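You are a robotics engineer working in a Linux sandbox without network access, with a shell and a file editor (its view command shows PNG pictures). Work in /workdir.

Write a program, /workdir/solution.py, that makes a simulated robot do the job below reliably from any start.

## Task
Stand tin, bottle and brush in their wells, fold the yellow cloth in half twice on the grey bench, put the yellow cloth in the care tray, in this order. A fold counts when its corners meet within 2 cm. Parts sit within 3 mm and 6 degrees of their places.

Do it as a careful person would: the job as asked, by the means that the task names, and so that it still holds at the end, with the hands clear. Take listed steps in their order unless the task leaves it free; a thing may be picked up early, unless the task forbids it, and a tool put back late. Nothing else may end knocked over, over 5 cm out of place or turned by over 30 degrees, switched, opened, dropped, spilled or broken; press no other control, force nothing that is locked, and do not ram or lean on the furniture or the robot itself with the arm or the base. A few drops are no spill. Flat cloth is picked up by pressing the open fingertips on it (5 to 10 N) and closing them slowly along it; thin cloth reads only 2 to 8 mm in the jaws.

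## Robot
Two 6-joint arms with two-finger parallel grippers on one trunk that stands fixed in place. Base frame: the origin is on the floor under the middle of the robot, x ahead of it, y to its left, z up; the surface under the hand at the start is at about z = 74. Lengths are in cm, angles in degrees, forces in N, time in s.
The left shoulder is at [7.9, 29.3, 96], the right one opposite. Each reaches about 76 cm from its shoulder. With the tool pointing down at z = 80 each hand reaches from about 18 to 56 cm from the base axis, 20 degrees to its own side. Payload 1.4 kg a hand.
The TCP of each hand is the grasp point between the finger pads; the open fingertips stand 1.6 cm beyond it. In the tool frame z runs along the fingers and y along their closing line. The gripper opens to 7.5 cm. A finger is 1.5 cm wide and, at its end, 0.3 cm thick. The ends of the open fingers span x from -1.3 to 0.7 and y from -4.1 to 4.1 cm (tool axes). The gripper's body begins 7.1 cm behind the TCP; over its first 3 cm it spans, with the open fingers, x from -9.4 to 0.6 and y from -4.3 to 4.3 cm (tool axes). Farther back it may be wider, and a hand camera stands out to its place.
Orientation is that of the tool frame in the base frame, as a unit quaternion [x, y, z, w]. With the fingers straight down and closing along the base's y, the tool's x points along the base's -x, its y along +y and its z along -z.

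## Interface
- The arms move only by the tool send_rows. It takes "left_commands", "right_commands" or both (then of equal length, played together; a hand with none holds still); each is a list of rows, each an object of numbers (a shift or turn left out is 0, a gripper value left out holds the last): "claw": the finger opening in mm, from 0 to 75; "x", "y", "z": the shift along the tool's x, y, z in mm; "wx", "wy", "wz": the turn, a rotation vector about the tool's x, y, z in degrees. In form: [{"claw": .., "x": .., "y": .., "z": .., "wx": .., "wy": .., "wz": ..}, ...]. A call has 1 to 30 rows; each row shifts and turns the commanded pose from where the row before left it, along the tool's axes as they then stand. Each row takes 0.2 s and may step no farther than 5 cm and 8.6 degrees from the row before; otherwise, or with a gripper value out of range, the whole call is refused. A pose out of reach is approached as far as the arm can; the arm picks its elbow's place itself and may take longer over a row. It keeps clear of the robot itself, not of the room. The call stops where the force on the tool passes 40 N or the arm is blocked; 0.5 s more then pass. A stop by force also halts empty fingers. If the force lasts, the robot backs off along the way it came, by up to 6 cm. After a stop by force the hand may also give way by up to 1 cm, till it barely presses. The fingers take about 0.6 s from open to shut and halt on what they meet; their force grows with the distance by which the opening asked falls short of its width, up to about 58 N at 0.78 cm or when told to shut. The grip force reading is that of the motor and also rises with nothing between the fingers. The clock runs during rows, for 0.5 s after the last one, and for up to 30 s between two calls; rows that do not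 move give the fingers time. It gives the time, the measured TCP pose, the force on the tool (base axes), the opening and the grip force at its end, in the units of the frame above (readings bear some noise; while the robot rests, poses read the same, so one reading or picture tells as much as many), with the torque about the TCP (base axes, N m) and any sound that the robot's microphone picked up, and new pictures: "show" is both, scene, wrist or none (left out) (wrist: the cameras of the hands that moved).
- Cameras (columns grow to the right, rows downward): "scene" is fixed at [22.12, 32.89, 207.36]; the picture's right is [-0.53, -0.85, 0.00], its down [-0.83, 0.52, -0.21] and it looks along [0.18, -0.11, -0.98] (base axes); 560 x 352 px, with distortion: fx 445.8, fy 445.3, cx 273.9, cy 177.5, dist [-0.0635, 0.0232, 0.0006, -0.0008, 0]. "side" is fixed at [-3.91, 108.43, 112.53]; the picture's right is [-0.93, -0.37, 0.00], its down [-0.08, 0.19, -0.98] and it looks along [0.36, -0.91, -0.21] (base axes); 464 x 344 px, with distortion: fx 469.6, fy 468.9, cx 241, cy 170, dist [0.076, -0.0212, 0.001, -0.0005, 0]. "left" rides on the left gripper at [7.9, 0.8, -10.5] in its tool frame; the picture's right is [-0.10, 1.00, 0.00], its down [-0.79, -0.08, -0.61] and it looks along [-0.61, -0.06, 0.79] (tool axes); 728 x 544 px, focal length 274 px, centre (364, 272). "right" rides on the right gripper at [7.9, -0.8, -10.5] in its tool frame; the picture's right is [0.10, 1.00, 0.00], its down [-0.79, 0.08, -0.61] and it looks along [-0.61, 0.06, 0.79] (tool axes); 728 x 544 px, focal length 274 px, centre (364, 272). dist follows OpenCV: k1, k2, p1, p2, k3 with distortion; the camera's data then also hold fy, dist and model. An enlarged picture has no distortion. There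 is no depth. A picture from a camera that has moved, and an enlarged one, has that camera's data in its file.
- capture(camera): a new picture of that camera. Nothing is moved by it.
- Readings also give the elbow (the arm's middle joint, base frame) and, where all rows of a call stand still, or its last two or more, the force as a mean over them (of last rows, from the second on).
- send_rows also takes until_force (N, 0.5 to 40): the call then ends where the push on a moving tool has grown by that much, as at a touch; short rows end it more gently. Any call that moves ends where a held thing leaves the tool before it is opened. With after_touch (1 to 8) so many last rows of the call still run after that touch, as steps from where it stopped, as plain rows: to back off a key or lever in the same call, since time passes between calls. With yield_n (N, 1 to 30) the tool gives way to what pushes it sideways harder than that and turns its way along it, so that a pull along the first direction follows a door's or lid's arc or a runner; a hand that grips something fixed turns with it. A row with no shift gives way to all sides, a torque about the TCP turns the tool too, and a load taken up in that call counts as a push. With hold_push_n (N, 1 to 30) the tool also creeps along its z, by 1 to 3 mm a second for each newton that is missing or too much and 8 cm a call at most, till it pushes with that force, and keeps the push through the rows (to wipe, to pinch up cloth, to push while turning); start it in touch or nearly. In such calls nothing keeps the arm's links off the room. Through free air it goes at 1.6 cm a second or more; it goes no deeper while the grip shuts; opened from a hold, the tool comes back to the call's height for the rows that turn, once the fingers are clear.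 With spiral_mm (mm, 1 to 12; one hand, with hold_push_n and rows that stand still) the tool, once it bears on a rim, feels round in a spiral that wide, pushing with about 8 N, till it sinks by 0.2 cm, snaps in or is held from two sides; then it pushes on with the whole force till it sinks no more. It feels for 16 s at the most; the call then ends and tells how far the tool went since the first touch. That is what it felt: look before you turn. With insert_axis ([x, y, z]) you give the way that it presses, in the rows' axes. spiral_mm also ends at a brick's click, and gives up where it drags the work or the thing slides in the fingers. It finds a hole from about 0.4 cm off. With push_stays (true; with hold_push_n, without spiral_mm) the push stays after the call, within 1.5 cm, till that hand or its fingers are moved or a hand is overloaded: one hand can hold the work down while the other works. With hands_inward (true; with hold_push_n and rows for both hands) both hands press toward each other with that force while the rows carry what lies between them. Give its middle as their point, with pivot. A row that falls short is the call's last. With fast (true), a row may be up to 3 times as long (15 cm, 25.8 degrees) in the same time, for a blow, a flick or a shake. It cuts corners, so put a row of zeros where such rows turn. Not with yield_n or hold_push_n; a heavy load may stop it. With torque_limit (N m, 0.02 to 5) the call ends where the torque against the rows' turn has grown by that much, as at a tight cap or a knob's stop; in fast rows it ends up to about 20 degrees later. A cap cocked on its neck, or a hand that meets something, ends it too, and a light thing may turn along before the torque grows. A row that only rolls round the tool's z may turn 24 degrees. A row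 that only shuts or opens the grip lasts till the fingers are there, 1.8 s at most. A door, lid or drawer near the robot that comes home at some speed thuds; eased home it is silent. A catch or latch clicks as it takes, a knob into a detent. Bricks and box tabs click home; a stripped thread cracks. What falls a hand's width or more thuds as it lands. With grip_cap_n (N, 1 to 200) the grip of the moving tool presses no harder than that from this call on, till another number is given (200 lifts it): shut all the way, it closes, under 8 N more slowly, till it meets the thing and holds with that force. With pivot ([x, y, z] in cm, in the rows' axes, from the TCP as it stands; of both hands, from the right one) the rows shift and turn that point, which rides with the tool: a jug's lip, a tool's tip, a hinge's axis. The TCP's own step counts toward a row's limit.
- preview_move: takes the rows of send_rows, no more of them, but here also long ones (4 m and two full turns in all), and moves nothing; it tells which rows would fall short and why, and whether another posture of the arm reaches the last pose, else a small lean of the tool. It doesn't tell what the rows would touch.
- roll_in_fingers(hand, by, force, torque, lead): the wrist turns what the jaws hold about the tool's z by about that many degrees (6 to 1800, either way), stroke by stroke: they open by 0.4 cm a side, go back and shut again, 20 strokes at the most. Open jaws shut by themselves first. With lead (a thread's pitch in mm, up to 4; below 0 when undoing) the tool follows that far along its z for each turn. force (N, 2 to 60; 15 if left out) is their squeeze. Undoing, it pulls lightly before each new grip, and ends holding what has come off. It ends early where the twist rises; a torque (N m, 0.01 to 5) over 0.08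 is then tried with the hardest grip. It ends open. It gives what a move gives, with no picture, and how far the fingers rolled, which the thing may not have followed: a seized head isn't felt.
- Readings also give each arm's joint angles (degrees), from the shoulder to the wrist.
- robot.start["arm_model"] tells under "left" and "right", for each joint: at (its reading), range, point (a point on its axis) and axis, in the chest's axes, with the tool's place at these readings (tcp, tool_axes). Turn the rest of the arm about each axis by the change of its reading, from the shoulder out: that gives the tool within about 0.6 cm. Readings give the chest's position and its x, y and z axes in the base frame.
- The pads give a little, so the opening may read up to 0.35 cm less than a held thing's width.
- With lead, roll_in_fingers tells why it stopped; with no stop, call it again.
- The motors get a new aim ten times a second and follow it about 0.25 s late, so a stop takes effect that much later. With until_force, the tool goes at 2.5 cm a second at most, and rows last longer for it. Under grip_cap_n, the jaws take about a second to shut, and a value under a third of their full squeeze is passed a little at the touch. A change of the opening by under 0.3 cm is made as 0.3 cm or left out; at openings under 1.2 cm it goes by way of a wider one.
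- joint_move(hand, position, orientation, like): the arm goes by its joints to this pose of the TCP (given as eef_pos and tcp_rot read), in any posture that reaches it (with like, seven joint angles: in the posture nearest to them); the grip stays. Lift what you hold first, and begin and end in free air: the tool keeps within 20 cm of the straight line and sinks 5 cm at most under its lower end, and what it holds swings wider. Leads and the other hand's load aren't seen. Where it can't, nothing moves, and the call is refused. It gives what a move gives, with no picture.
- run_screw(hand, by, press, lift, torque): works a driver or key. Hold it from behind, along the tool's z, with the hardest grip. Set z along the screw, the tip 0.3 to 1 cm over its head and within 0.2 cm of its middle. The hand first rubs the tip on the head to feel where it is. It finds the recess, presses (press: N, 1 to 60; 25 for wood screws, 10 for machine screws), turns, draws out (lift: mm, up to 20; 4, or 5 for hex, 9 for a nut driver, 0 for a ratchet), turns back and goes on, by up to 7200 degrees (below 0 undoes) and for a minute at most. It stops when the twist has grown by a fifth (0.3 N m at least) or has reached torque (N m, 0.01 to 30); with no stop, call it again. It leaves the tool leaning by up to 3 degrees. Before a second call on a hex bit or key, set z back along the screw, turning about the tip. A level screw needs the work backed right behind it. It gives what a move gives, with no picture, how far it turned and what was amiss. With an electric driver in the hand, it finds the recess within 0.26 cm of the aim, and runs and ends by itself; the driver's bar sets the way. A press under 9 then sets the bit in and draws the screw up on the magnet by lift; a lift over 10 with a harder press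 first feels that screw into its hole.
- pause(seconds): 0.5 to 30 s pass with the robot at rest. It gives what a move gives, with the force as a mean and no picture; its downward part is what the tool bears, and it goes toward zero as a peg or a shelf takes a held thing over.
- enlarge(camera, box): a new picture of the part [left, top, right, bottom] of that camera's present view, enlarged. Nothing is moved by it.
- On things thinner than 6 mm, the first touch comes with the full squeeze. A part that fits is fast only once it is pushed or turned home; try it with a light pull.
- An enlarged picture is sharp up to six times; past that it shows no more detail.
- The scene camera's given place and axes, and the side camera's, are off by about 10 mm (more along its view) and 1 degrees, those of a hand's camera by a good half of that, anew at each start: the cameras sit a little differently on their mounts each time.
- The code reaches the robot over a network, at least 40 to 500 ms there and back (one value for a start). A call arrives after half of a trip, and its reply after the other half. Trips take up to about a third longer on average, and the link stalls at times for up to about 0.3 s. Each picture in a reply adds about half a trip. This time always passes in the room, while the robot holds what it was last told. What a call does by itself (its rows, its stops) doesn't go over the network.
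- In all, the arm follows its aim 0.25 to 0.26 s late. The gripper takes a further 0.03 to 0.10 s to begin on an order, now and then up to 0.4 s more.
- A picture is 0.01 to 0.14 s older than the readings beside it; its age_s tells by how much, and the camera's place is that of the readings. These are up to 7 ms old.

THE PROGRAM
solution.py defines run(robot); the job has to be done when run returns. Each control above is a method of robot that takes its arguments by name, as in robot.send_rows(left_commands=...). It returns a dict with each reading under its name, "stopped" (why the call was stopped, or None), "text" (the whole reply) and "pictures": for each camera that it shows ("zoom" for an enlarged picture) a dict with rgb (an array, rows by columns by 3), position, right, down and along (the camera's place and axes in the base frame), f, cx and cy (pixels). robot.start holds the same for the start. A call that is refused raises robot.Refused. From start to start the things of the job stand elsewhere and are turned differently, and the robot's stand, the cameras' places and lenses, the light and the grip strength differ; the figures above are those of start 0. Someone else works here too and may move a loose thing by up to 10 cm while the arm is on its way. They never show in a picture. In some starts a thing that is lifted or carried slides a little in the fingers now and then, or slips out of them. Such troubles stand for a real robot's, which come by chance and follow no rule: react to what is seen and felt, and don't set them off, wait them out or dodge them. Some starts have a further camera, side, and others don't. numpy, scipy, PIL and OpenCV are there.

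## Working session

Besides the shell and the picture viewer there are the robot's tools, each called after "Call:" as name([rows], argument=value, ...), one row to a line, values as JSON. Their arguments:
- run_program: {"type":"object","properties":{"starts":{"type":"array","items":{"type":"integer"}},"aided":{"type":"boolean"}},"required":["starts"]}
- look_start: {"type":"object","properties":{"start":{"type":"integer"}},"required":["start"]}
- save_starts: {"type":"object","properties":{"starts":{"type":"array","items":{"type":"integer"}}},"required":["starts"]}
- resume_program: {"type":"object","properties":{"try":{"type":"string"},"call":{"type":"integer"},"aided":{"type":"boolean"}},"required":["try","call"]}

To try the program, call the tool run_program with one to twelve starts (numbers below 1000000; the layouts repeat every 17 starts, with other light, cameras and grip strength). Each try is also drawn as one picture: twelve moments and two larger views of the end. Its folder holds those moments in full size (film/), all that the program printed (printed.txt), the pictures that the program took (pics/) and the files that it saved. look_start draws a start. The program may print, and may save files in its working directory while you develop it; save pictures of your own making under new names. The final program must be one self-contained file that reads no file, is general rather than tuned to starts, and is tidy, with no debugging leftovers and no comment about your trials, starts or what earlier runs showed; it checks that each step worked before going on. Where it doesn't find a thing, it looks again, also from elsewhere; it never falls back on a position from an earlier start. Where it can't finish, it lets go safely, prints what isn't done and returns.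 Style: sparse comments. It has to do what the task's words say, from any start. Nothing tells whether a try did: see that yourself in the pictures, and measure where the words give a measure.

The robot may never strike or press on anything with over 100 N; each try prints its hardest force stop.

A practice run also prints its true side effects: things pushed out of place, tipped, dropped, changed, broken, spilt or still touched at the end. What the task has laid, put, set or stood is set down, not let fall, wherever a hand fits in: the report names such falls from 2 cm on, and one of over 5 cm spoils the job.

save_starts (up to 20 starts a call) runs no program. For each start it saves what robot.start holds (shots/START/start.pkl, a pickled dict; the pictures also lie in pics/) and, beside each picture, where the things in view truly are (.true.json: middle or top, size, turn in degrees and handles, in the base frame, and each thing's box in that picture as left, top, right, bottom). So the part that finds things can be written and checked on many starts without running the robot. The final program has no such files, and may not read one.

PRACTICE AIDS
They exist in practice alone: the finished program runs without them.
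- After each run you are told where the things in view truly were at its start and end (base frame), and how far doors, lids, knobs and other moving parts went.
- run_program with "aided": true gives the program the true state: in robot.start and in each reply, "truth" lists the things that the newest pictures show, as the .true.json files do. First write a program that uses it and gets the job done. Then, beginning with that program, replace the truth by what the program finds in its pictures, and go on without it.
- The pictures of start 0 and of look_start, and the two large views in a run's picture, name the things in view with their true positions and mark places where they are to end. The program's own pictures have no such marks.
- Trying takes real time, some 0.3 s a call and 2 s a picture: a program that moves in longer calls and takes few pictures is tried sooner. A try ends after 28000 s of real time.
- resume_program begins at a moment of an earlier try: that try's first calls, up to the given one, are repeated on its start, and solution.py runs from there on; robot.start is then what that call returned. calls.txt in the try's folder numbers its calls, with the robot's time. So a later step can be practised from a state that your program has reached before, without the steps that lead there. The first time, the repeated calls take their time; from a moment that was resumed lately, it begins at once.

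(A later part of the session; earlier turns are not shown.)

```bash
cd /workdir; cat src/d_arm.py src/e_rig.py src/h_cloth.py
```

```text
# ---------------------------------------------------------------- the arms

FINGERTIP = np.array([0.1, 0.0, 1.6])
FINGER_BACK = np.array([[0.65, 0.31, 1.3], [0.64, 0.74, -1.1], [0.65, 2.355, -5.0]])
FINGER_FRONT = np.array([[-0.74, 0, 1.3], [-1.98, 0, -0.2], [-3.12, 0, -2.2], [-4.03, 0, -3.6]])
FINGER_END = np.array([[0.64, 0.1, 1.6], [0.64, 0.2, 1.6]])
MOUNT_DOUBT = np.array([0.5, 0.5, 0.5, 0.35, 0.35, 0.9])


def tip_pose(point, rotation):
    """The tool pose that puts the middle of the fingertips at this point."""
    return frame(rotation, np.asarray(point) - rotation @ FINGERTIP)


def tip_of(pose):
    return apply(pose, FINGERTIP)


def finger_edges(opening):
    model = []
    for side in (-1, 1):
        mirror = np.array([1, side, 1])
        for line, outward, count in ((FINGER_BACK, (0, 1, 0), 9), (FINGER_FRONT, (0, -1, 0), 4), (FINGER_END, UP, 4)):
            line = (line + [0, opening / 2, 0]) * mirror
            for start, end in zip(line, line[1:]):
                points = np.linspace(start, end, count + 2)[1:-1]
                model.append(edges(points, unit(end - start), outward * mirror, (0.15, 0.15, 0.15)))
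    return np.concatenate(model)


def hand_blocks(opening):
    """Convex pieces that cover the gripper, in the tool's frame."""
    blocks = [np.array([[x, y, z] for x in (-9.5, 0.9) for y in (-6.3, 6.3) for z in (-5.4, -14)])]
    tip = [[0.85, -0.15, 1.8], [0.85, 0.5, 1.8], [-0.8, -0.15, 1.8], [-0.8, 0.5, 1.8]]
    waist = [[0.85, -0.15, -1.1], [0.85, 0.95, -1.1], [-2.8, -0.15, -1.1], [-2.8, 0.95, -1.1]]
    root = [[0.85, -0.15, -6.0], [0.85, 3.0, -6.0], [-6.2, -0.15, -6.0], [-6.2, 3.0, -6.0]]
    for piece in (tip + waist, waist + root):
        blocks += [(np.array(piece) + [0, opening / 2, 0]) * [1, side, 1] for side in (-1, 1)]
    return blocks


class Arm:
    """One arm's geometry, and how its true pose differs from the pose that it reads."""

    # Joint offsets, the base's turn and shift, and the camera's turn and shift on its mount.
    USUAL = np.r_[np.zeros(6), 0.1, -0.7, 0.1, 0, 0, -0.2, np.zeros(6)]
    DOUBT = np.r_[0.5, 0.6, 0.6, 4.0, 2.0, 3.0, 0.25, 0.6, 1.5, 3.0, 3.0, 0.6]
    PLAY = np.array([0.15, 0.15, 0.15, 0.2, 0.2, 0.2])
    SAG = np.array([0, 0, 0, 0.07, 0.1, 0])
    # How far each joint stays behind its aim by friction.
    LAG = np.array([0.15, 1.1, 0.65, 0.55, 0.65, 0.5])

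    def __init__(self, name, start):
        self.name, self.side = name, 1.0 if name == "left" else -1.0
        self.foot = np.array(start["arm_model"][name]["point"][0]) + start["chest position"]
        self.shoulder_height = start["arm_model"][name]["point"][1][2] + start["chest position"][2]
        self.update(start)
        self.restart(self.read)
        self.mount = inverse(self.read) @ stated_pose(start["pictures"][name])
        self.errors = self.USUAL.copy()
        self.mount_guess, self.mount_weight = np.zeros(6), np.diag(1 / MOUNT_DOUBT)
        self.sightings = []

    def update(self, reply):
        self.read = frame(Rotation.from_quat(reply[self.name + "_tcp_rot"]).as_matrix(), reply[self.name + "_eef_pos"])
        self.opening = reply[self.name + "_grip_width"]
        self.squeezing = reply[self.name + "_gripper_force"] > 10
        self.force = np.array(reply[self.name + "_ft_force"])
        self.torque = np.array(reply[self.name + "_ft_torque"])

    def restart(self, read, sure=True):
        """Takes the robot's aim to be this pose. The goal is where the reading is meant to be."""
        self.aim, self.goal, self.lead, self.sure = read, read, np.zeros(6), sure

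    def joints(self, pose):
        """The six joints' angles, axes and places for a tool pose as read."""
        wrist, along = apply(pose, [-4.43, 0, -16.6]), pose[:3, 2]
        swing = bearing(wrist - self.foot)
        ahead, across = np.r_[heading(swing), 0], np.r_[heading(swing + 90), 0]
        nose = unit(np.cross(along, across))
        knuckle = wrist + 7.4 * np.cross(nose, across)
        shoulder = np.r_[self.foot[:2] + 2.0 * ahead[:2], self.shoulder_height]
        out, up = (knuckle - shoulder) @ ahead, knuckle[2] - shoulder[2]
        bend = np.arccos(np.clip((out ** 2 + up ** 2 - 26.4 ** 2 - 25.22 ** 2) / (2 * 26.4 * 25.22), -1, 1))
        lift = np.arctan2(out, up) - np.arctan2(25.22 * np.sin(bend), 26.4 + 25.22 * np.cos(bend))
        elbow = shoulder + 26.4 * (np.sin(lift) * ahead + np.cos(lift) * UP)
        pitch = np.arctan2(-nose[2], nose @ ahead) + np.pi - lift - bend
        roll = np.arctan2(-pose[:3, 0] @ np.cross(nose, along), -pose[:3, 0] @ nose)
        angles = np.degrees([np.radians(swing), lift, bend, pitch, np.arcsin(along @ across), roll])
        angles += [0, 0, 13.76, -13.76, 0, 0]
        return angles, [UP, across, across, across, nose, -along], [self.foot, shoulder, elbow, knuckle, wrist, wrist]

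    def angles(self, pose):
        return self.joints(pose)[0]

    def turned(self, pose, angles, sag=np.zeros(6)):
        """The pose after the joints have turned by these angles, and given way to the hand's weight."""
        _, axes, places = self.joints(pose)
        weight, total = apply(pose, [-4.2, 0, -12.5]), np.eye(4)
        for axis, place, angle, give in zip(axes, places, angles, sag):
            lever = weight - place
            total = total @ about(place, np.r_[axis * (angle + give * (lever[0] * axis[1] - lever[1] * axis[0])), 0, 0, 0])
        return total @ pose

    def as_true(self, read, errors):
        return about(self.foot, errors[6:12]) @ self.turned(read, errors[:6], self.SAG)

    @property
    def pose(self):
        return self.as_true(self.read, self.errors)

    @property
    def camera_on_tool(self):
        return self.mount @ about(np.zeros(3), self.errors[12:])

    def as_read(self, pose):
        read = pose
        for _ in range(3):
            read = read @ inverse(self.as_true(read, self.errors)) @ pose
        return frame(nearest_rotation(read[:3, :3]), read[:3, 3])

    def reaches(self, pose, margin=1.0):
        swing, lift, bend, pitch, yaw, roll = self.angles(self.as_read(pose))
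        return (22 + 14 * margin < bend < 174 - 6 * margin and abs(pitch) < 87 - 5 * margin
                and abs(roll) < 116 - 8 * margin and abs(yaw) < 60 and lift > -40 and abs(swing) < 100)

    def aim_for(self, pose):
        """The aim that brings the tool on to this true pose, each joint being led against its friction."""
        read = self.as_read(pose)
        self.lead = np.clip(self.lead + 4 * (self.angles(read) - self.angles(self.goal)), -self.LAG, self.LAG)
        self.goal = read
        return self.turned(read, self.lead)

    def corrected_aim(self):
        """The aim that takes out what each joint still misses of the goal."""
        miss = self.angles(self.goal) - self.angles(self.read)
        way = np.sign(miss)
        lead = way * np.clip(way * (self.lead + miss), 0.6 * self.LAG, self.LAG + 1.0)
        self.lead = np.where(np.abs(miss) > 0.1, lead, self.lead)
        return self.turned(self.goal, self.lead)

    def miss(self):
        """How far the tool is from its goal, in cm and in degrees."""
        change = change_of(self.read[:3, 3], self.goal @ inverse(self.read))
        return norm(change[3:]), norm(change[:3])

    def row_to(self, aim):
        step = inverse(self.aim) @ aim
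        share = min(1.0, 4.9 / max(norm(step[:3, 3]), 1e-9), 8.5 / max(norm(turn_vector(step[:3, :3])), 1e-9))
        step = between(np.eye(4), step, share)
        self.aim = self.aim @ step
        values = np.r_[10 * step[:3, 3], turn_vector(step[:3, :3])]
        return dict(zip(("x", "y", "z", "wx", "wy", "wz"), values.round(4).tolist()))

    def arc_to(self, pose):
        """The path to a pose along which all joints turn evenly."""
        angles = self.angles(self.as_read(pose)) - self.angles(self.goal)
        return [self.as_true(self.turned(self.goal, share * angles), self.errors) for share in (0.2, 0.4, 0.6, 0.8)] + [pose]

    def toward(self, place):
        return bearing(np.asarray(place)[:2] - self.foot[:2])

    def fit_fingers(self, view, opening):
        """Finds the camera's place on its mount from the outline of the fingers."""
        view.pose = np.eye(4)
        model, pivot = finger_edges(opening), self.mount[:3, 3]
        fits = []
        for x, y, z in np.mgrid[-0.5:0.6:0.5, -0.5:0.6:0.5, -1.4:1.5:1.4].reshape(3, -1).T:
            guess = inverse(self.mount @ frame(place=[x, y, z]))
            fits.append(Fit(view, guess, lambda eye: model, [0.6] * 3 + [1.0] * 3, (14, 9, 6, 4, 3, 3), pivot))
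        best = max(fits, key=lambda fit: fit.hits)
        if best.share < 0.6:
            return False
        self.mount_guess = change_of(np.zeros(3), inverse(self.mount) @ inverse(best.pose))
        self.mount_weight = np.diag(1 / np.array([0.2, 0.3, 0.3, 0.06, 0.06, 0.08]))
        self.calibrate()
        return True

    def add_sighting(self, read, camera, fit, guess, pivot):
        """Notes where a fit of the tray puts the camera at this reading."""
        _, axes, places = self.joints(read)
        to_tray = inverse(guess)
        play = np.array([change_of(pivot, to_tray @ about(place, np.r_[axis * angle, 0, 0, 0]) @ guess)
                         for axis, place, angle in zip(axes, places, self.PLAY)])
        spread = np.linalg.inv(fit.information + 1e-3 * np.eye(6)) + play.T @ play + 0.03 ** 2 * np.eye(6)
        self.sightings.append((read, camera, guess, pivot, np.linalg.cholesky(np.linalg.inv(spread)).T))
        self.calibrate()

    def calibrate(self):
        def misses(errors):
            on_tool = self.mount @ about(np.zeros(3), errors[12:])
            out = [(errors - self.USUAL)[:12] / self.DOUBT, self.mount_weight @ (errors[12:] - self.mount_guess)]
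            for read, camera, tray, pivot, weight in self.sightings[:6] + self.sightings[6:][-6:]:
                expected = self.as_true(read, errors) @ on_tool
                out.append(weight @ change_of(pivot, inverse(tray) @ expected @ inverse(camera) @ tray))
            return np.concatenate(out)

        self.errors = least_squares(misses, self.errors, loss="soft_l1", f_scale=2.5, max_nfev=4).x


def stated_pose(picture):
    axes = np.array([picture["right"], picture["down"], picture["along"]], float).T
    return frame(nearest_rotation(axes), picture["position"])


# ---------------------------------------------------------------- moving and looking

OUT_OF_REACH, LOST_HOLD = "out of reach", "left the tool"


class Rig:
    """The robot, moved along paths of true poses."""

    def __init__(self, robot):
        self.robot = robot
        self.arms = self.left, self.right = Arm("left", robot.start), Arm("right", robot.start)
        self.tray = self.overhead = None

    def note(self, reply):
        for arm in self.arms:
            arm.update(reply)

    def play(self, aims, openings=None, **options):
        """Sends the arms through their aims and openings, row by row. Returns why it stopped, or None."""
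        for first in range(0, len(next(iter(aims.values()))), 30):
            commands = {}
            for arm, poses in aims.items():
                rows = [arm.row_to(pose) for pose in poses[first:first + 30]]
                for row, opening in zip(rows, (openings or {}).get(arm, [])[first:]):
                    row["claw"] = round(10 * float(opening), 2)
                commands[arm.name + "_commands"] = rows
            reply = self.robot.send_rows(**commands, **options)
            self.note(reply)
            stopped = reply["stopped"] or (OUT_OF_REACH if OUT_OF_REACH in reply["text"] else None)
            if stopped:
                for arm in aims:
                    arm.restart(arm.read)
                return stopped
        return None

    def move(self, paths, step=3.0, rest=3, opening=None, tries=3, **options):
        """Moves the arms in step along straight lines through their lists of poses, going on after a harmless stop."""
        rows = {arm: [arm.as_true(arm.goal, arm.errors)] for arm in paths}
        for poses in zip(*paths.values()):
            changes = [inverse(rows[arm][-1]) @ pose for arm, pose in zip(paths, poses)]
            count = max(max(norm(c[:3, 3]) / step, norm(turn_vector(c[:3, :3])) / 6.5) for c in changes)
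            for arm, pose in zip(paths, poses):
                rows[arm] += [between(rows[arm][-1], pose, share) for share in np.linspace(0, 1, int(count) + 2)[1:]]
        passed = 0
        for _ in range(tries):
            rows = {arm: poses[passed + 1:] or poses[-1:] for arm, poses in rows.items()}
            aims = {arm: [arm.aim_for(pose) for pose in poses + poses[-1:] * rest] for arm, poses in rows.items()}
            stopped = self.play(aims, None if opening is None else dict.fromkeys(paths, [opening]), **options)
            if not stopped or not (OUT_OF_REACH in stopped or LOST_HOLD in stopped):
                break
            passed = 1 + np.argmin(sum(np.linalg.norm(np.array(poses)[:, :3, 3] - arm.pose[:3, 3], axis=1)
                                       for arm, poses in rows.items()))
        return stopped

    def settle(self, arms, near=0.15, level=0.35, tries=4):
        """Brings the tools to their goals, to so many cm and degrees."""
        for _ in range(tries):
            off = [arm for arm in arms if (np.array(arm.miss()) > (near, level)).any()]
            if not off or self.play({arm: [arm.corrected_aim()] * 3 for arm in off}):
                break

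    def grip(self, arms, openings, **options):
        """Sets the fingers to these openings, one after the other."""
        return self.play({arm: [arm.aim] * len(openings) for arm in arms}, {arm: openings for arm in arms}, **options)

    def jump(self, arm, pose):
        """Goes through free air by the joints, which also makes the robot's aim known."""
        read = arm.as_read(pose)
        swing, lift, bend, pitch, yaw, roll = arm.angles(read)
        like = [-arm.side * swing, lift, 0.0, bend, pitch, 90 + arm.side * yaw, arm.side * roll]
        try:
            self.note(self.robot.joint_move(hand=arm.name, position=read[:3, 3].tolist(), like=[float(a) for a in like],
                                            orientation=Rotation.from_matrix(read[:3, :3]).as_quat().tolist()))
        except self.robot.Refused:
            self.move({arm: arm.arc_to(pose)}, step=4.0)
            return
        arm.restart(read)
        self.play({arm: [read] * 2})

    def look(self, arm):
        view = View(self.robot.capture(camera=arm.name)["pictures"][arm.name], arm.pose @ arm.camera_on_tool)
        for block in hand_blocks(arm.opening):
            view.hide(block, arm.pose)
        return view

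    def overview(self, middle, half):
        """An enlarged view, from the scene camera, of the bench around a place."""
        picture, pose = self.overhead
        whole = View(picture, pose)
        around = whole.pixels(middle + half * np.c_[heading(np.arange(0, 360, 30)).T, np.zeros(12)])
        box = np.r_[np.clip(around.min(0), 0, whole.size - 20), np.clip(around.max(0), 20, whole.size)]
        return View(self.robot.enlarge(camera="scene", box=[int(v) for v in box])["pictures"]["zoom"], pose)

    def sight_tray(self, arm, view):
        """Calibrates the arm on the tray in this view, and corrects the view's pose."""
        eye = apply(inverse(self.tray), view.pose[:3, 3])
        doubt = np.array([4.0, 4.0, 4.0, 2.5, 2.5, 1.2]) / (1 + len(arm.sightings[:5]))
        guess = self.tray if len(arm.sightings) > 4 else align_tray(view, self.tray, eye, doubt)
        fit = Fit(view, guess, tray_edges, [2, 2, 2, 1, 1, 1], (12, 8, 5, 3, 3), eye)
        if fit.hits < 120 or fit.share < 0.45:
            return False
        view.pose = self.tray @ inverse(fit.pose) @ view.pose
        arm.add_sighting(arm.read, view.pose, fit, self.tray, eye)
        return True


def within_reach(arm, place, yaw, lean, roll=0.0):
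    """The pose nearest to this one that the arm reaches, by leaning more or else staying short."""
    inward = unit(np.r_[arm.foot[:2] - place[:2], 0])
    for short in np.arange(0, 40, 2.0):
        for extra in np.arange(0, max(36 - lean, 1), 5.0):
            pose = frame(pointing(yaw, lean + extra) @ turn([roll, 0, 0]), place + short * inward)
            if arm.reaches(pose):
                return pose
    raise Unfinished("no pose within the %s arm's reach" % arm.name)


def carried(arm, rotation, point):
    """The pose with the fingertips at this point that leans least from this rotation to be in reach."""
    axis = np.r_[heading(arm.toward(point) + 90), 0]
    for margin in (1.0, 0.2):
        for lean in sorted(np.arange(-20, 51, 2.5), key=lambda lean: abs(lean - 0.1)):
            pose = tip_pose(point, turn(-lean * axis) @ rotation)
            if arm.reaches(pose, margin):
                return pose
    raise Unfinished("a place is out of the %s arm's reach" % arm.name)


def park(rig, arm):
    swing = 70 if arm is rig.left else -35
    pose = frame(pointing(swing, 10), np.r_[arm.foot[:2] + 23 * heading(swing), BENCH + 22])
    if norm(arm.pose[:3, 3] - pose[:3, 3]) > 4:
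        rig.jump(arm, pose)


def locate_tray(rig):
    for attempt in range(3):
        picture = rig.robot.capture(camera="scene")["pictures"]["scene"]
        matrix = np.array([[picture["f"], 0, picture["cx"]], [0, picture.get("fy", picture["f"]), picture["cy"]], [0, 0, 1]])
        square = np.array([matrix[0], [0, picture["f"], picture["cy"]], matrix[2]])
        straight = cv2.undistort(np.asarray(picture["rgb"]), matrix, np.array(picture.get("dist", np.zeros(5))), None, square)
        view = View(dict(picture, rgb=straight), stated_pose(picture))
        fit = Fit(view, search_tray(view), tray_edges, [1, 1, 3, 1, 1, 1], (5, 4, 3, 2, 2))
        if fit.share > 0.3:
            rig.tray = flat(*fit.pose[:2, 3], bearing(fit.pose[:3, 0]))
            rig.overhead = picture, rig.tray @ inverse(fit.pose) @ view.pose
            return
        for arm in rig.arms:
            park(rig, arm)
    raise Unfinished("the tray was not found")


def find_tray_again(rig):
    for arm in rig.arms:
        park(rig, arm)
    view = rig.overview(rig.tray[:3, 3], 35)
    fit = Fit(view, search_tray(view), tray_edges, [0.3, 0.3, 3, 1, 1, 0.2], (9, 6, 4, 3, 3))
    if fit.share < 0.3:
        raise Unfinished("the tray was not found")
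    rig.tray = flat(*fit.pose[:2, 3], bearing(fit.pose[:3, 0]))


def tray_in(rig, view):
    """The tray's pose as a hand's camera sees it from close by, or None."""
    eye = apply(inverse(rig.tray), view.pose[:3, 3])

    def best_from(guess):
        starts = [guess @ flat(*step * axis, 0, 0) for axis in np.eye(2) for step in (-1.2, -0.6, 0.6, 1.2)] + [guess]
        return max((Fit(view, start, tray_edges, [0.7, 0.7, 1, 0.5, 0.5, 0.3], (12, 8, 5, 3, 3), eye) for start in starts),
                   key=lambda fit: fit.hits)

    fit = best_from(rig.tray)
    if fit.share < 0.75:
        guess = align_tray(view, rig.tray, np.zeros(3), np.array([0.2, 0.2, 4, 2, 2, 0.1]))
        fit = max(fit, best_from(guess), key=lambda fit: fit.hits)
    if fit.hits < 40 or fit.share < 0.55:
        return None
    if norm((fit.pose - rig.tray)[:2, 3]) > 0.9:
        rig.tray = flat(*fit.pose[:2, 3], bearing(fit.pose[:3, 0]))
    return fit.pose


# Poses for calibration: the tool's place from the tray's middle, its yaw, lean and roll.
SURVEY = {
    "right": [(-8, -5, 20, 10, 25, 0), (-5, -12, 15, 65, 15, 8), (4, -6, 15, 5, 25, -8), (-6, 4, 15, -35, 20, 0),
              (-12, -8, 14, 15, 35, 0), (0, -6, 14, -10, 0, 0), (-4, -6, 17, 40, 30, -6), (-8, -2, 15, -15, 20, 8)],
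    "left": [(-6, 8, 20, -55, 30, 0), (-12, 10, 14, -30, 35, 8), (2, 12, 14, -100, 25, -8), (-14, -2, 15, 0, 25, 0),
             (-2, 22, 12, -85, 30, 0), (-12, 16, 11, -10, 5, 0), (-6, 10, 16, -70, 30, 6), (-10, 6, 14, -20, 25, -6)],
}


def survey(rig, arm):
    """Calibrates an arm from pictures of the tray and of its own fingers."""
    brightest = None
    for x, y, height, yaw, lean, roll in SURVEY[arm.name]:
        rig.jump(arm, within_reach(arm, rig.tray[:3, 3] + [x, y, height], yaw, lean, roll))
        view = rig.look(arm)
        rig.sight_tray(arm, view)
        brightest = view.rgb if brightest is None else np.maximum(brightest, view.rgb)
        if len(arm.sightings) == 6:
            break
    if len(arm.sightings) < 4:
        raise Unfinished("the %s arm could not be calibrated" % arm.name)
    view.rgb, view.hidden = brightest, np.zeros_like(view.hidden)
    arm.fit_fingers(view, arm.opening)


# ---------------------------------------------------------------- seeing the cloth and the bench

def outlines(view, mask, blocked, z):
    """The outlines of a mask's patches on a level, largest first, without their blocked parts."""
    mask = cv2.morphologyEx((mask & (view.hidden == 0)).astype(np.uint8), cv2.MORPH_OPEN, np.ones((3, 3), np.uint8))
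    contours = cv2.findContours(mask, cv2.RETR_EXTERNAL, cv2.CHAIN_APPROX_NONE)[0]
    blocked = np.pad((view.hidden | blocked)[1:-1, 1:-1], 1, constant_values=1)
    blocked = cv2.dilate(blocked, np.ones((5, 5), np.uint8))
    patches = []
    for contour in sorted(contours, key=cv2.contourArea, reverse=True)[:5]:
        pixels = contour[blocked[contour[:, 0, 1], contour[:, 0, 0]] == 0, 0]
        points = view.on_level(pixels, z)
        points = points[(apply(inverse(view.pose), points)[:, 2] > 0) & (np.abs(points[:, :2] - (45, 15)) < 55).all(1)]
        if len(points) > 30:
            points[:, 2] = BENCH
            patches.append(points[np.unique(np.rint(points / 0.15), axis=0, return_index=True)[1]])
    return patches


def cloth_patches(view, height=0.15):
    return outlines(view, is_yellow(view.rgb), False, BENCH + height)


def cloth_outline(view, height=0.15):
    return (cloth_patches(view, height) + [np.zeros((0, 3))])[0]


def fit_side(outline, start, end, width):
    """The straight part of an outline near a line, as a point and a direction, or None."""
    middle, along = (start + end) / 2, unit(end - start)
    across = np.cross(UP, along)
    run, off = (outline - middle) @ along, (outline - middle) @ across
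    near = (np.abs(run) < norm(end - start) / 2) & (np.abs(off) < width)
    run, off = run[near], off[near]
    if len(run) < 12:
        return None
    slopes, offsets = np.mgrid[-0.3:0.31:0.02, -width:width:0.1].reshape(2, -1)
    votes = np.maximum(1 - ((off - slopes[:, None] * run - offsets[:, None]) / 0.35) ** 2, 0).sum(1)
    best = (votes * (1 - np.abs(slopes))).argmax()
    close = np.abs(off - slopes[best] * run - offsets[best]) < 0.4
    if close.sum() < 12 or np.ptp(run[close]) < 2:
        return None
    slope, offset = np.polyfit(run[close], off[close], 1)
    return middle + offset * across, unit(along + slope * across)


def crossing(first, second):
    (point, along), (other, way) = first, second
    return point + along * np.cross(other - point, way)[2] / np.cross(along, way)[2]


def bench_edge(view, start, end, width):
    """The bench's edge near a line, as a point and a direction, or None."""
    cloth = cv2.dilate(is_yellow(view.rgb).astype(np.uint8), np.ones((7, 7), np.uint8))
    patches = outlines(view, (view.rgb.min(-1) > 0.52) | (cloth > 0), cloth, BENCH)
    return fit_side(patches[0], start, end, width) if patches else None


def cloth_corner(view, guess, outward, radius, height=0.15):
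    """The cloth's outermost corner near a guess, or None."""
    outline = cloth_outline(view, height)
    near = outline[np.linalg.norm(outline - guess, axis=1) < radius]
    if len(near) < 15:
        return None
    corner = near[(near @ outward).argmax()]
    around = outline[np.linalg.norm(outline - corner, axis=1) < 2.5] - corner
    aside = around @ np.cross(UP, outward)
    return corner if aside.min() < -1 and aside.max() > 1 and (around @ outward).max() < 0.2 else None


class Sheet:
    """A four-sided outline. Its corners are near left, near right, far right and far left, seen along a bearing."""

    def __init__(self, outline, ahead=0.0):
        box = cv2.boxPoints(cv2.minAreaRect(outline[:, :2].astype(np.float32))).astype(float)
        order = np.argsort([(bearing(corner - box.mean(0)) - 90 - ahead) % 360 for corner in box])
        box = np.c_[box, np.full(4, BENCH)][order]
        sides = [fit_side(outline, start, end, 2.0) or (start, unit(end - start))
                 for start, end in zip(box, np.roll(box, -1, 0))]
        self.corners = a, b, c, d = np.array([crossing(sides[k - 1], sides[k]) for k in range(4)])
        self.middle, self.outline = self.corners.mean(0), outline
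        self.length, self.width = norm(b + c - a - d) / 2, norm(c + d - a - b) / 2
        self.right = unit(b + c - a - d)
        self.far = np.cross(UP, self.right)

    def measures(self, length, width, within):
        return abs(self.length - length) < within and abs(self.width - width) < within
```

```bash
cd /workdir; cat src/a_geometry.py dev/dbg.py dev/nop.py dev/k4.py; grep -n "^def \|^class \|    def " src/b_pictures.py src/c_tray.py
```

```text
"""Stands tin, bottle and brush in their wells, folds the cloth twice and lays it in the tray.

Lengths are in cm and angles in degrees. Poses are 4x4 matrices in a frame in which the bench is
level at BENCH. The cameras and the arms are calibrated against the tray while the program runs.
"""
import itertools

import cv2
import numpy as np
from scipy.ndimage import map_coordinates
from scipy.optimize import least_squares
from scipy.spatial.transform import Rotation

BENCH = 74.0
UP = np.array([0.0, 0.0, 1.0])


class Unfinished(Exception):
    """A step could not be done."""


# ---------------------------------------------------------------- geometry

def turn(vector):
    return cv2.Rodrigues(np.radians(np.asarray(vector, float)))[0]


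def turn_vector(matrix):
    return Rotation.from_matrix(matrix).as_rotvec(degrees=True)


def frame(rotation=np.eye(3), place=(0, 0, 0)):
    pose = np.eye(4)
    pose[:3, :3], pose[:3, 3] = rotation, place
    return pose


def inverse(pose):
    return frame(pose[:3, :3].T, -pose[:3, :3].T @ pose[:3, 3])


def apply(pose, points):
    return np.asarray(points, float) @ pose[:3, :3].T + pose[:3, 3]


def about(pivot, change):
    """A turn by change[:3] about the pivot, then a shift by change[3:]."""
    rotation = turn(change[:3])
    return frame(rotation, pivot - rotation @ pivot + change[3:])


def change_of(pivot, pose):
    return np.r_[turn_vector(pose[:3, :3]), apply(pose, pivot) - pivot]


def shifted(pose, shift):
    return frame(place=shift) @ pose


def between(first, second, share):
    rotation = first[:3, :3] @ turn(share * turn_vector(first[:3, :3].T @ second[:3, :3]))
    return frame(rotation, first[:3, 3] + share * (second[:3, 3] - first[:3, 3]))


def flat(x, y, yaw=0.0, z=BENCH):
    return frame(turn([0, 0, yaw]), [x, y, z])


def on_bench(point, height=0.0):
    return np.r_[point[:2], BENCH + height]


def pointing(yaw, lean=0.0):
    """The tool's rotation with the fingers down, leaning forward about their closing line."""
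    return turn([0, 0, yaw]) @ turn([0, -lean, 0]) @ np.diag([-1.0, 1.0, -1.0])


def bearing(vector):
    return float(np.degrees(np.arctan2(vector[1], vector[0])))


def heading(angle):
    return np.array([np.cos(np.radians(angle)), np.sin(np.radians(angle))])


def wrap(angle, period=360.0):
    return (angle + period / 2) % period - period / 2


def norm(vector):
    return float(np.linalg.norm(vector))


def unit(vectors):
    vectors = np.asarray(vectors, float)
    return vectors / np.maximum(np.linalg.norm(vectors, axis=-1, keepdims=True), 1e-9)


def nearest_rotation(matrix):
    left, _, right = np.linalg.svd(matrix)
    return left @ right


# ---- development aids
import pickle as _pk, time as _time, warnings as _w
_w.simplefilter('ignore')
np.set_printoptions(precision=2, suppress=True, linewidth=220)
_T0 = _time.time()
def LOG(*a):
    with open('dbg.txt', 'a') as f: f.write(' '.join(map(str, a)) + '\n')
class Spy:
    def __init__(s, robot):
        s.r = robot; s.start = robot.start; s.Refused = robot.Refused; s.n = 0; s.truth = {t['name']: t for t in robot.start.get('truth', [])}; s.clock = 0
    def __getattr__(s, name):
        def call(**kw):
            t = _time.time(); r = getattr(s.r, name)(**kw); s.n += 1; s.last = r
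            for x in r.get('truth', []): s.truth[x['name']] = x
            rows = max([len(v) for k, v in kw.items() if k.endswith('commands')] + [0])
            if rows and not r.get('stopped') and r['clock'] - s.clock < 0.2 * rows + 0.4: LOG('SHORT', [l[:200] for l in r['text'].split('\n') if 'row' in l])
            s.clock = r.get('clock', s.clock)
            hs = [h for h in ('left', 'right') if h + '_commands' in kw or kw.get('hand') == h]
            LOG('  #%d %s t=%.1f real=%.1f' % (s.n, name, s.clock, _time.time() - t), {k: (len(v) if k.endswith('commands') else v) for k, v in kw.items() if k not in ('position', 'orientation', 'like')},
                *['%s p=%s F=%s T=%s w=%.2f g=%.0f' % (h[0], r[h + '_eef_pos'], r[h + '_ft_force'], r[h + '_ft_torque'], r[h + '_grip_width'], r[h + '_gripper_force']) for h in hs], r.get('stopped') or '')
            return r
        return call
_add = Arm.add_sighting
def _add2(self, read, camera, fit, guess, pivot):
    e = self.as_true(read, self.errors) @ self.camera_on_tool
    tcp = self.as_true(read, self.errors)[:3, 3]
    LOG('sighting', self.name, len(self.sightings), 'hits', fit.hits, 'share %.2f' % fit.share, 'predicted miss', change_of(tcp, camera @ inverse(e)))
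    _add(self, read, camera, fit, guess, pivot)
Arm.add_sighting = _add2
def TW(rig):
    if not hasattr(rig, 'TW'):
        O = np.array(rig.robot.truth['care tray']['top']) + [0, -7.2, -0.6]
        rig.TW = rig.tray @ inverse(flat(O[0], O[1]))
    return rig.TW
def true_corners(rig):
    return apply(TW(rig), rig.robot.truth['yellow cloth']['own_corners'])
def zoom(rig, cam, P, half):
    P = apply(inverse(TW(rig)), P)
    if cam not in rig.robot.start['pictures']: return
    p = rig.robot.start['pictures'][cam]; q = np.array([p['right'], p['down'], p['along']]) @ (np.array(P) - p['position'])
    u = q[:2] / q[2] * p['f'] + [p['cx'], p['cy']]; H, W = p['rgb'].shape[:2]; a = half * p['f'] / q[2]; c = a * H / W
    u = np.clip(u, [a, c], [W - a, H - c])
    return rig.robot.enlarge(camera=cam, box=[int(u[0] - a), int(u[1] - c), int(u[0] + a), int(u[1] + c)])
def tips(arm):
    return apply(arm.pose, [[0.1, s * (arm.opening / 2 + 0.15), 1.6] for s in (-1, 1)])
def setup(robot, arms='rl'):
    robot = Spy(robot); rig = Rig(robot)
    locate_tray(rig)
    if robot.truth: TW(rig)
    park(rig, rig.left)
    for arm in (rig.right, rig.left):
        if arm.name[0] in arms: survey(rig, arm)
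        if arm is rig.right: park(rig, arm)
    return rig
def guarded(f):
    def run(robot):
        import traceback
        try: f(robot)
        except Unfinished as why: LOG('UNFINISHED', why)
        except Exception: LOG('UNFINISHED crash', traceback.format_exc())
    return run
def save_state(rig, name, **extra):
    import zlib, base64
    d = dict(arms=[dict(a.__dict__) for a in rig.arms], rig={k: v for k, v in rig.__dict__.items() if k not in ('robot', 'arms', 'left', 'right', 'overhead')}, extra=extra, truth=rig.robot.truth,
             overhead=(dict(rig.overhead[0], rgb=np.zeros_like(rig.overhead[0]['rgb'])), rig.overhead[1]), cams={c: dict(p, rgb=np.zeros_like(p['rgb'])) for c, p in rig.robot.start['pictures'].items()})
    open(name + '.state', 'w').write(base64.b64encode(zlib.compress(_pk.dumps(d))).decode())
    LOG('STATE', name, 'call', rig.robot.n, 'clock', rig.robot.clock, 'at', rig.left.read[:3, 3])
def load_state(robot):
    import zlib, base64
    now = np.r_[robot.start['left_eef_pos'], robot.start['right_eef_pos']]
    d = min((_pk.loads(zlib.decompress(base64.b64decode(s))) for s in STATES), key=lambda d: norm(np.r_[d['arms'][0]['read'][:3, 3], d['arms'][1]['read'][:3, 3]] - now))
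    rig = Rig.__new__(Rig); rig.__dict__.update(d['rig']); rig.robot = Spy(robot); rig.robot.start = dict(robot.start, pictures=d['cams']); rig.overhead = d['overhead']
    rig.robot.truth = {**d['truth'], **rig.robot.truth}
    rig.arms = rig.left, rig.right = Arm.__new__(Arm), Arm.__new__(Arm)
    for a, v in zip(rig.arms, d['arms']): a.__dict__.update(v)
    LOG('resumed, off by', np.r_[rig.left.read[:3, 3], rig.right.read[:3, 3]] - now)
    rig.note(robot.start)
    return rig, d['extra']

def stand_in_well(*a): pass
DIR, INSET, ARC, LEAN, YAW, DEPTH, HEMM, ROLL = 1, 4.5, 'low', 0, 0, 3.6, 0.0, 0
ARCS = dict(low=[(-8.8, 7), (-3, 10), (2, 10), None, (6.5, 7)], high=[(-9, 7), (-3, 13), (4, 18), None, (6, 13), (7, 7)],
            taut=[(-10.5, 6.5), (-6.5, 11), (0, 13), (4, 12), None, (8, 7.5)])
def VARY(k):
    i = [0, 1, 2, 3, 4, 5, 6, 7, 9, 12, 14, 16].index(k)
    return [dict(DIR=-1, INSET=3), dict(DIR=-1, INSET=3), dict(DIR=-1, INSET=5), dict(DIR=-1, INSET=4, ARC='taut'), dict(INSET=7.5), dict(INSET=6.5, ARC='taut'),
            dict(ARC='high'), dict(ARC='high', INSET=6), dict(LEAN=35), dict(LEAN=35, ARC='taut'), dict(YAW=45), dict(YAW=30, ROLL=35, LEAN=15)][i]
def fold_again(rig, strip):
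    global HAND
    HAND = DIR; arm, way = rig.left, DIR * strip.right; held, free = strip.corners[:2][::DIR]
    save_state(rig, 'strip', strip=strip.__dict__)
    assert take_edge(rig, arm, held, strip.far, way, INSET, DEPTH, 0.35, 12)
    B0 = TC()[order()[1][1]]
    def pose(out, h, k):
        R = turn(k * ROLL * np.cross(UP, way)) @ pointing(bearing(strip.far) - k * DIR * YAW, k * LEAN)
        return carried(arm, R, free + (INSET - 0.5) * strip.far + (out - 15.15) * way + h * UP)
    arc = ARCS[ARC]; n = arc.index(None); last = 15.15 - DEPTH - HEMM
    rig.move({arm: [pose(o, h, 1) for o, h in arc[:n]]}, step=1.2); LOG('MID', stack(way, 'side'))
    rig.move({arm: [pose(o, h, 1) for o, h in arc[n + 1:]] + [pose(last - 1.5, 4, 0.5), pose(last, 2.5, 0)]}, step=1.0)
    rig.settle([arm], 0.15, 1.0, 2); LOG('OVER', stack(way, 'side'))
    _gr(rig, [arm], [1.3, 2, 3, 4, 4, 4]); LOG('OPENED', stack(way, 'side'))
    rig.move({arm: [pose(last + o, h, 0) for o, h in [(0, 1.1), (7, 1.1), (8, 8)]]}, step=0.8)
    LOG('LAY_IN_FOUR', stack(way, 'side'), 'moved', r1((TC()[order()[1][1]] - B0)[:2]))
    raise Unfinished('')
src/b_pictures.py:3:class View:
src/b_pictures.py:6:    def __init__(self, picture, pose):
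src/b_pictures.py:15:    def white(rgb):
src/b_pictures.py:23:    def pixels(self, points, pose=None):
src/b_pictures.py:29:    def on_level(self, pixels, z):
src/b_pictures.py:35:    def shows(self, pixels):
src/b_pictures.py:40:    def colours(self, pixels):
src/b_pictures.py:44:    def hide(self, points, pose):
src/b_pictures.py:49:class Plan:
src/b_pictures.py:52:    def __init__(self, view, low, high, z=BENCH, cell=0.2):
src/b_pictures.py:59:    def place(self, row, column):
src/b_pictures.py:63:def is_brown(rgb):
src/b_pictures.py:68:def is_green(rgb):
src/b_pictures.py:73:def is_yellow(rgb):
src/b_pictures.py:78:def edges(points, along, outward, contrast):
src/b_pictures.py:84:def find_edges(view, pose, model, reach):
src/b_pictures.py:104:class Fit:
src/b_pictures.py:107:    def __init__(self, view, guess, model_from, doubt, reaches, pivot=np.zeros(3)):
src/b_pictures.py:117:            def misses(values):
src/b_pictures.py:131:def circle(radius, count, middle=(0, 0)):
src/b_pictures.py:136:def rectangle(half, spacing, middle=(0, 0)):
src/b_pictures.py:147:def level_edges(shape, z, contrast):
src/b_pictures.py:153:def faces(shape, eye):
src/b_pictures.py:157:def wall_outline(shape, foot, top, eye, contrast):
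src/c_tray.py:8:def tray_edges(eye):
src/c_tray.py:19:def beyond_tray(tray, places):
src/c_tray.py:24:def tray_pattern():
src/c_tray.py:35:def tray_merit(view):
src/c_tray.py:40:    def merit(pose):
src/c_tray.py:49:def align_tray(view, guess, pivot, doubt):
src/c_tray.py:59:def search_tray(view):
```

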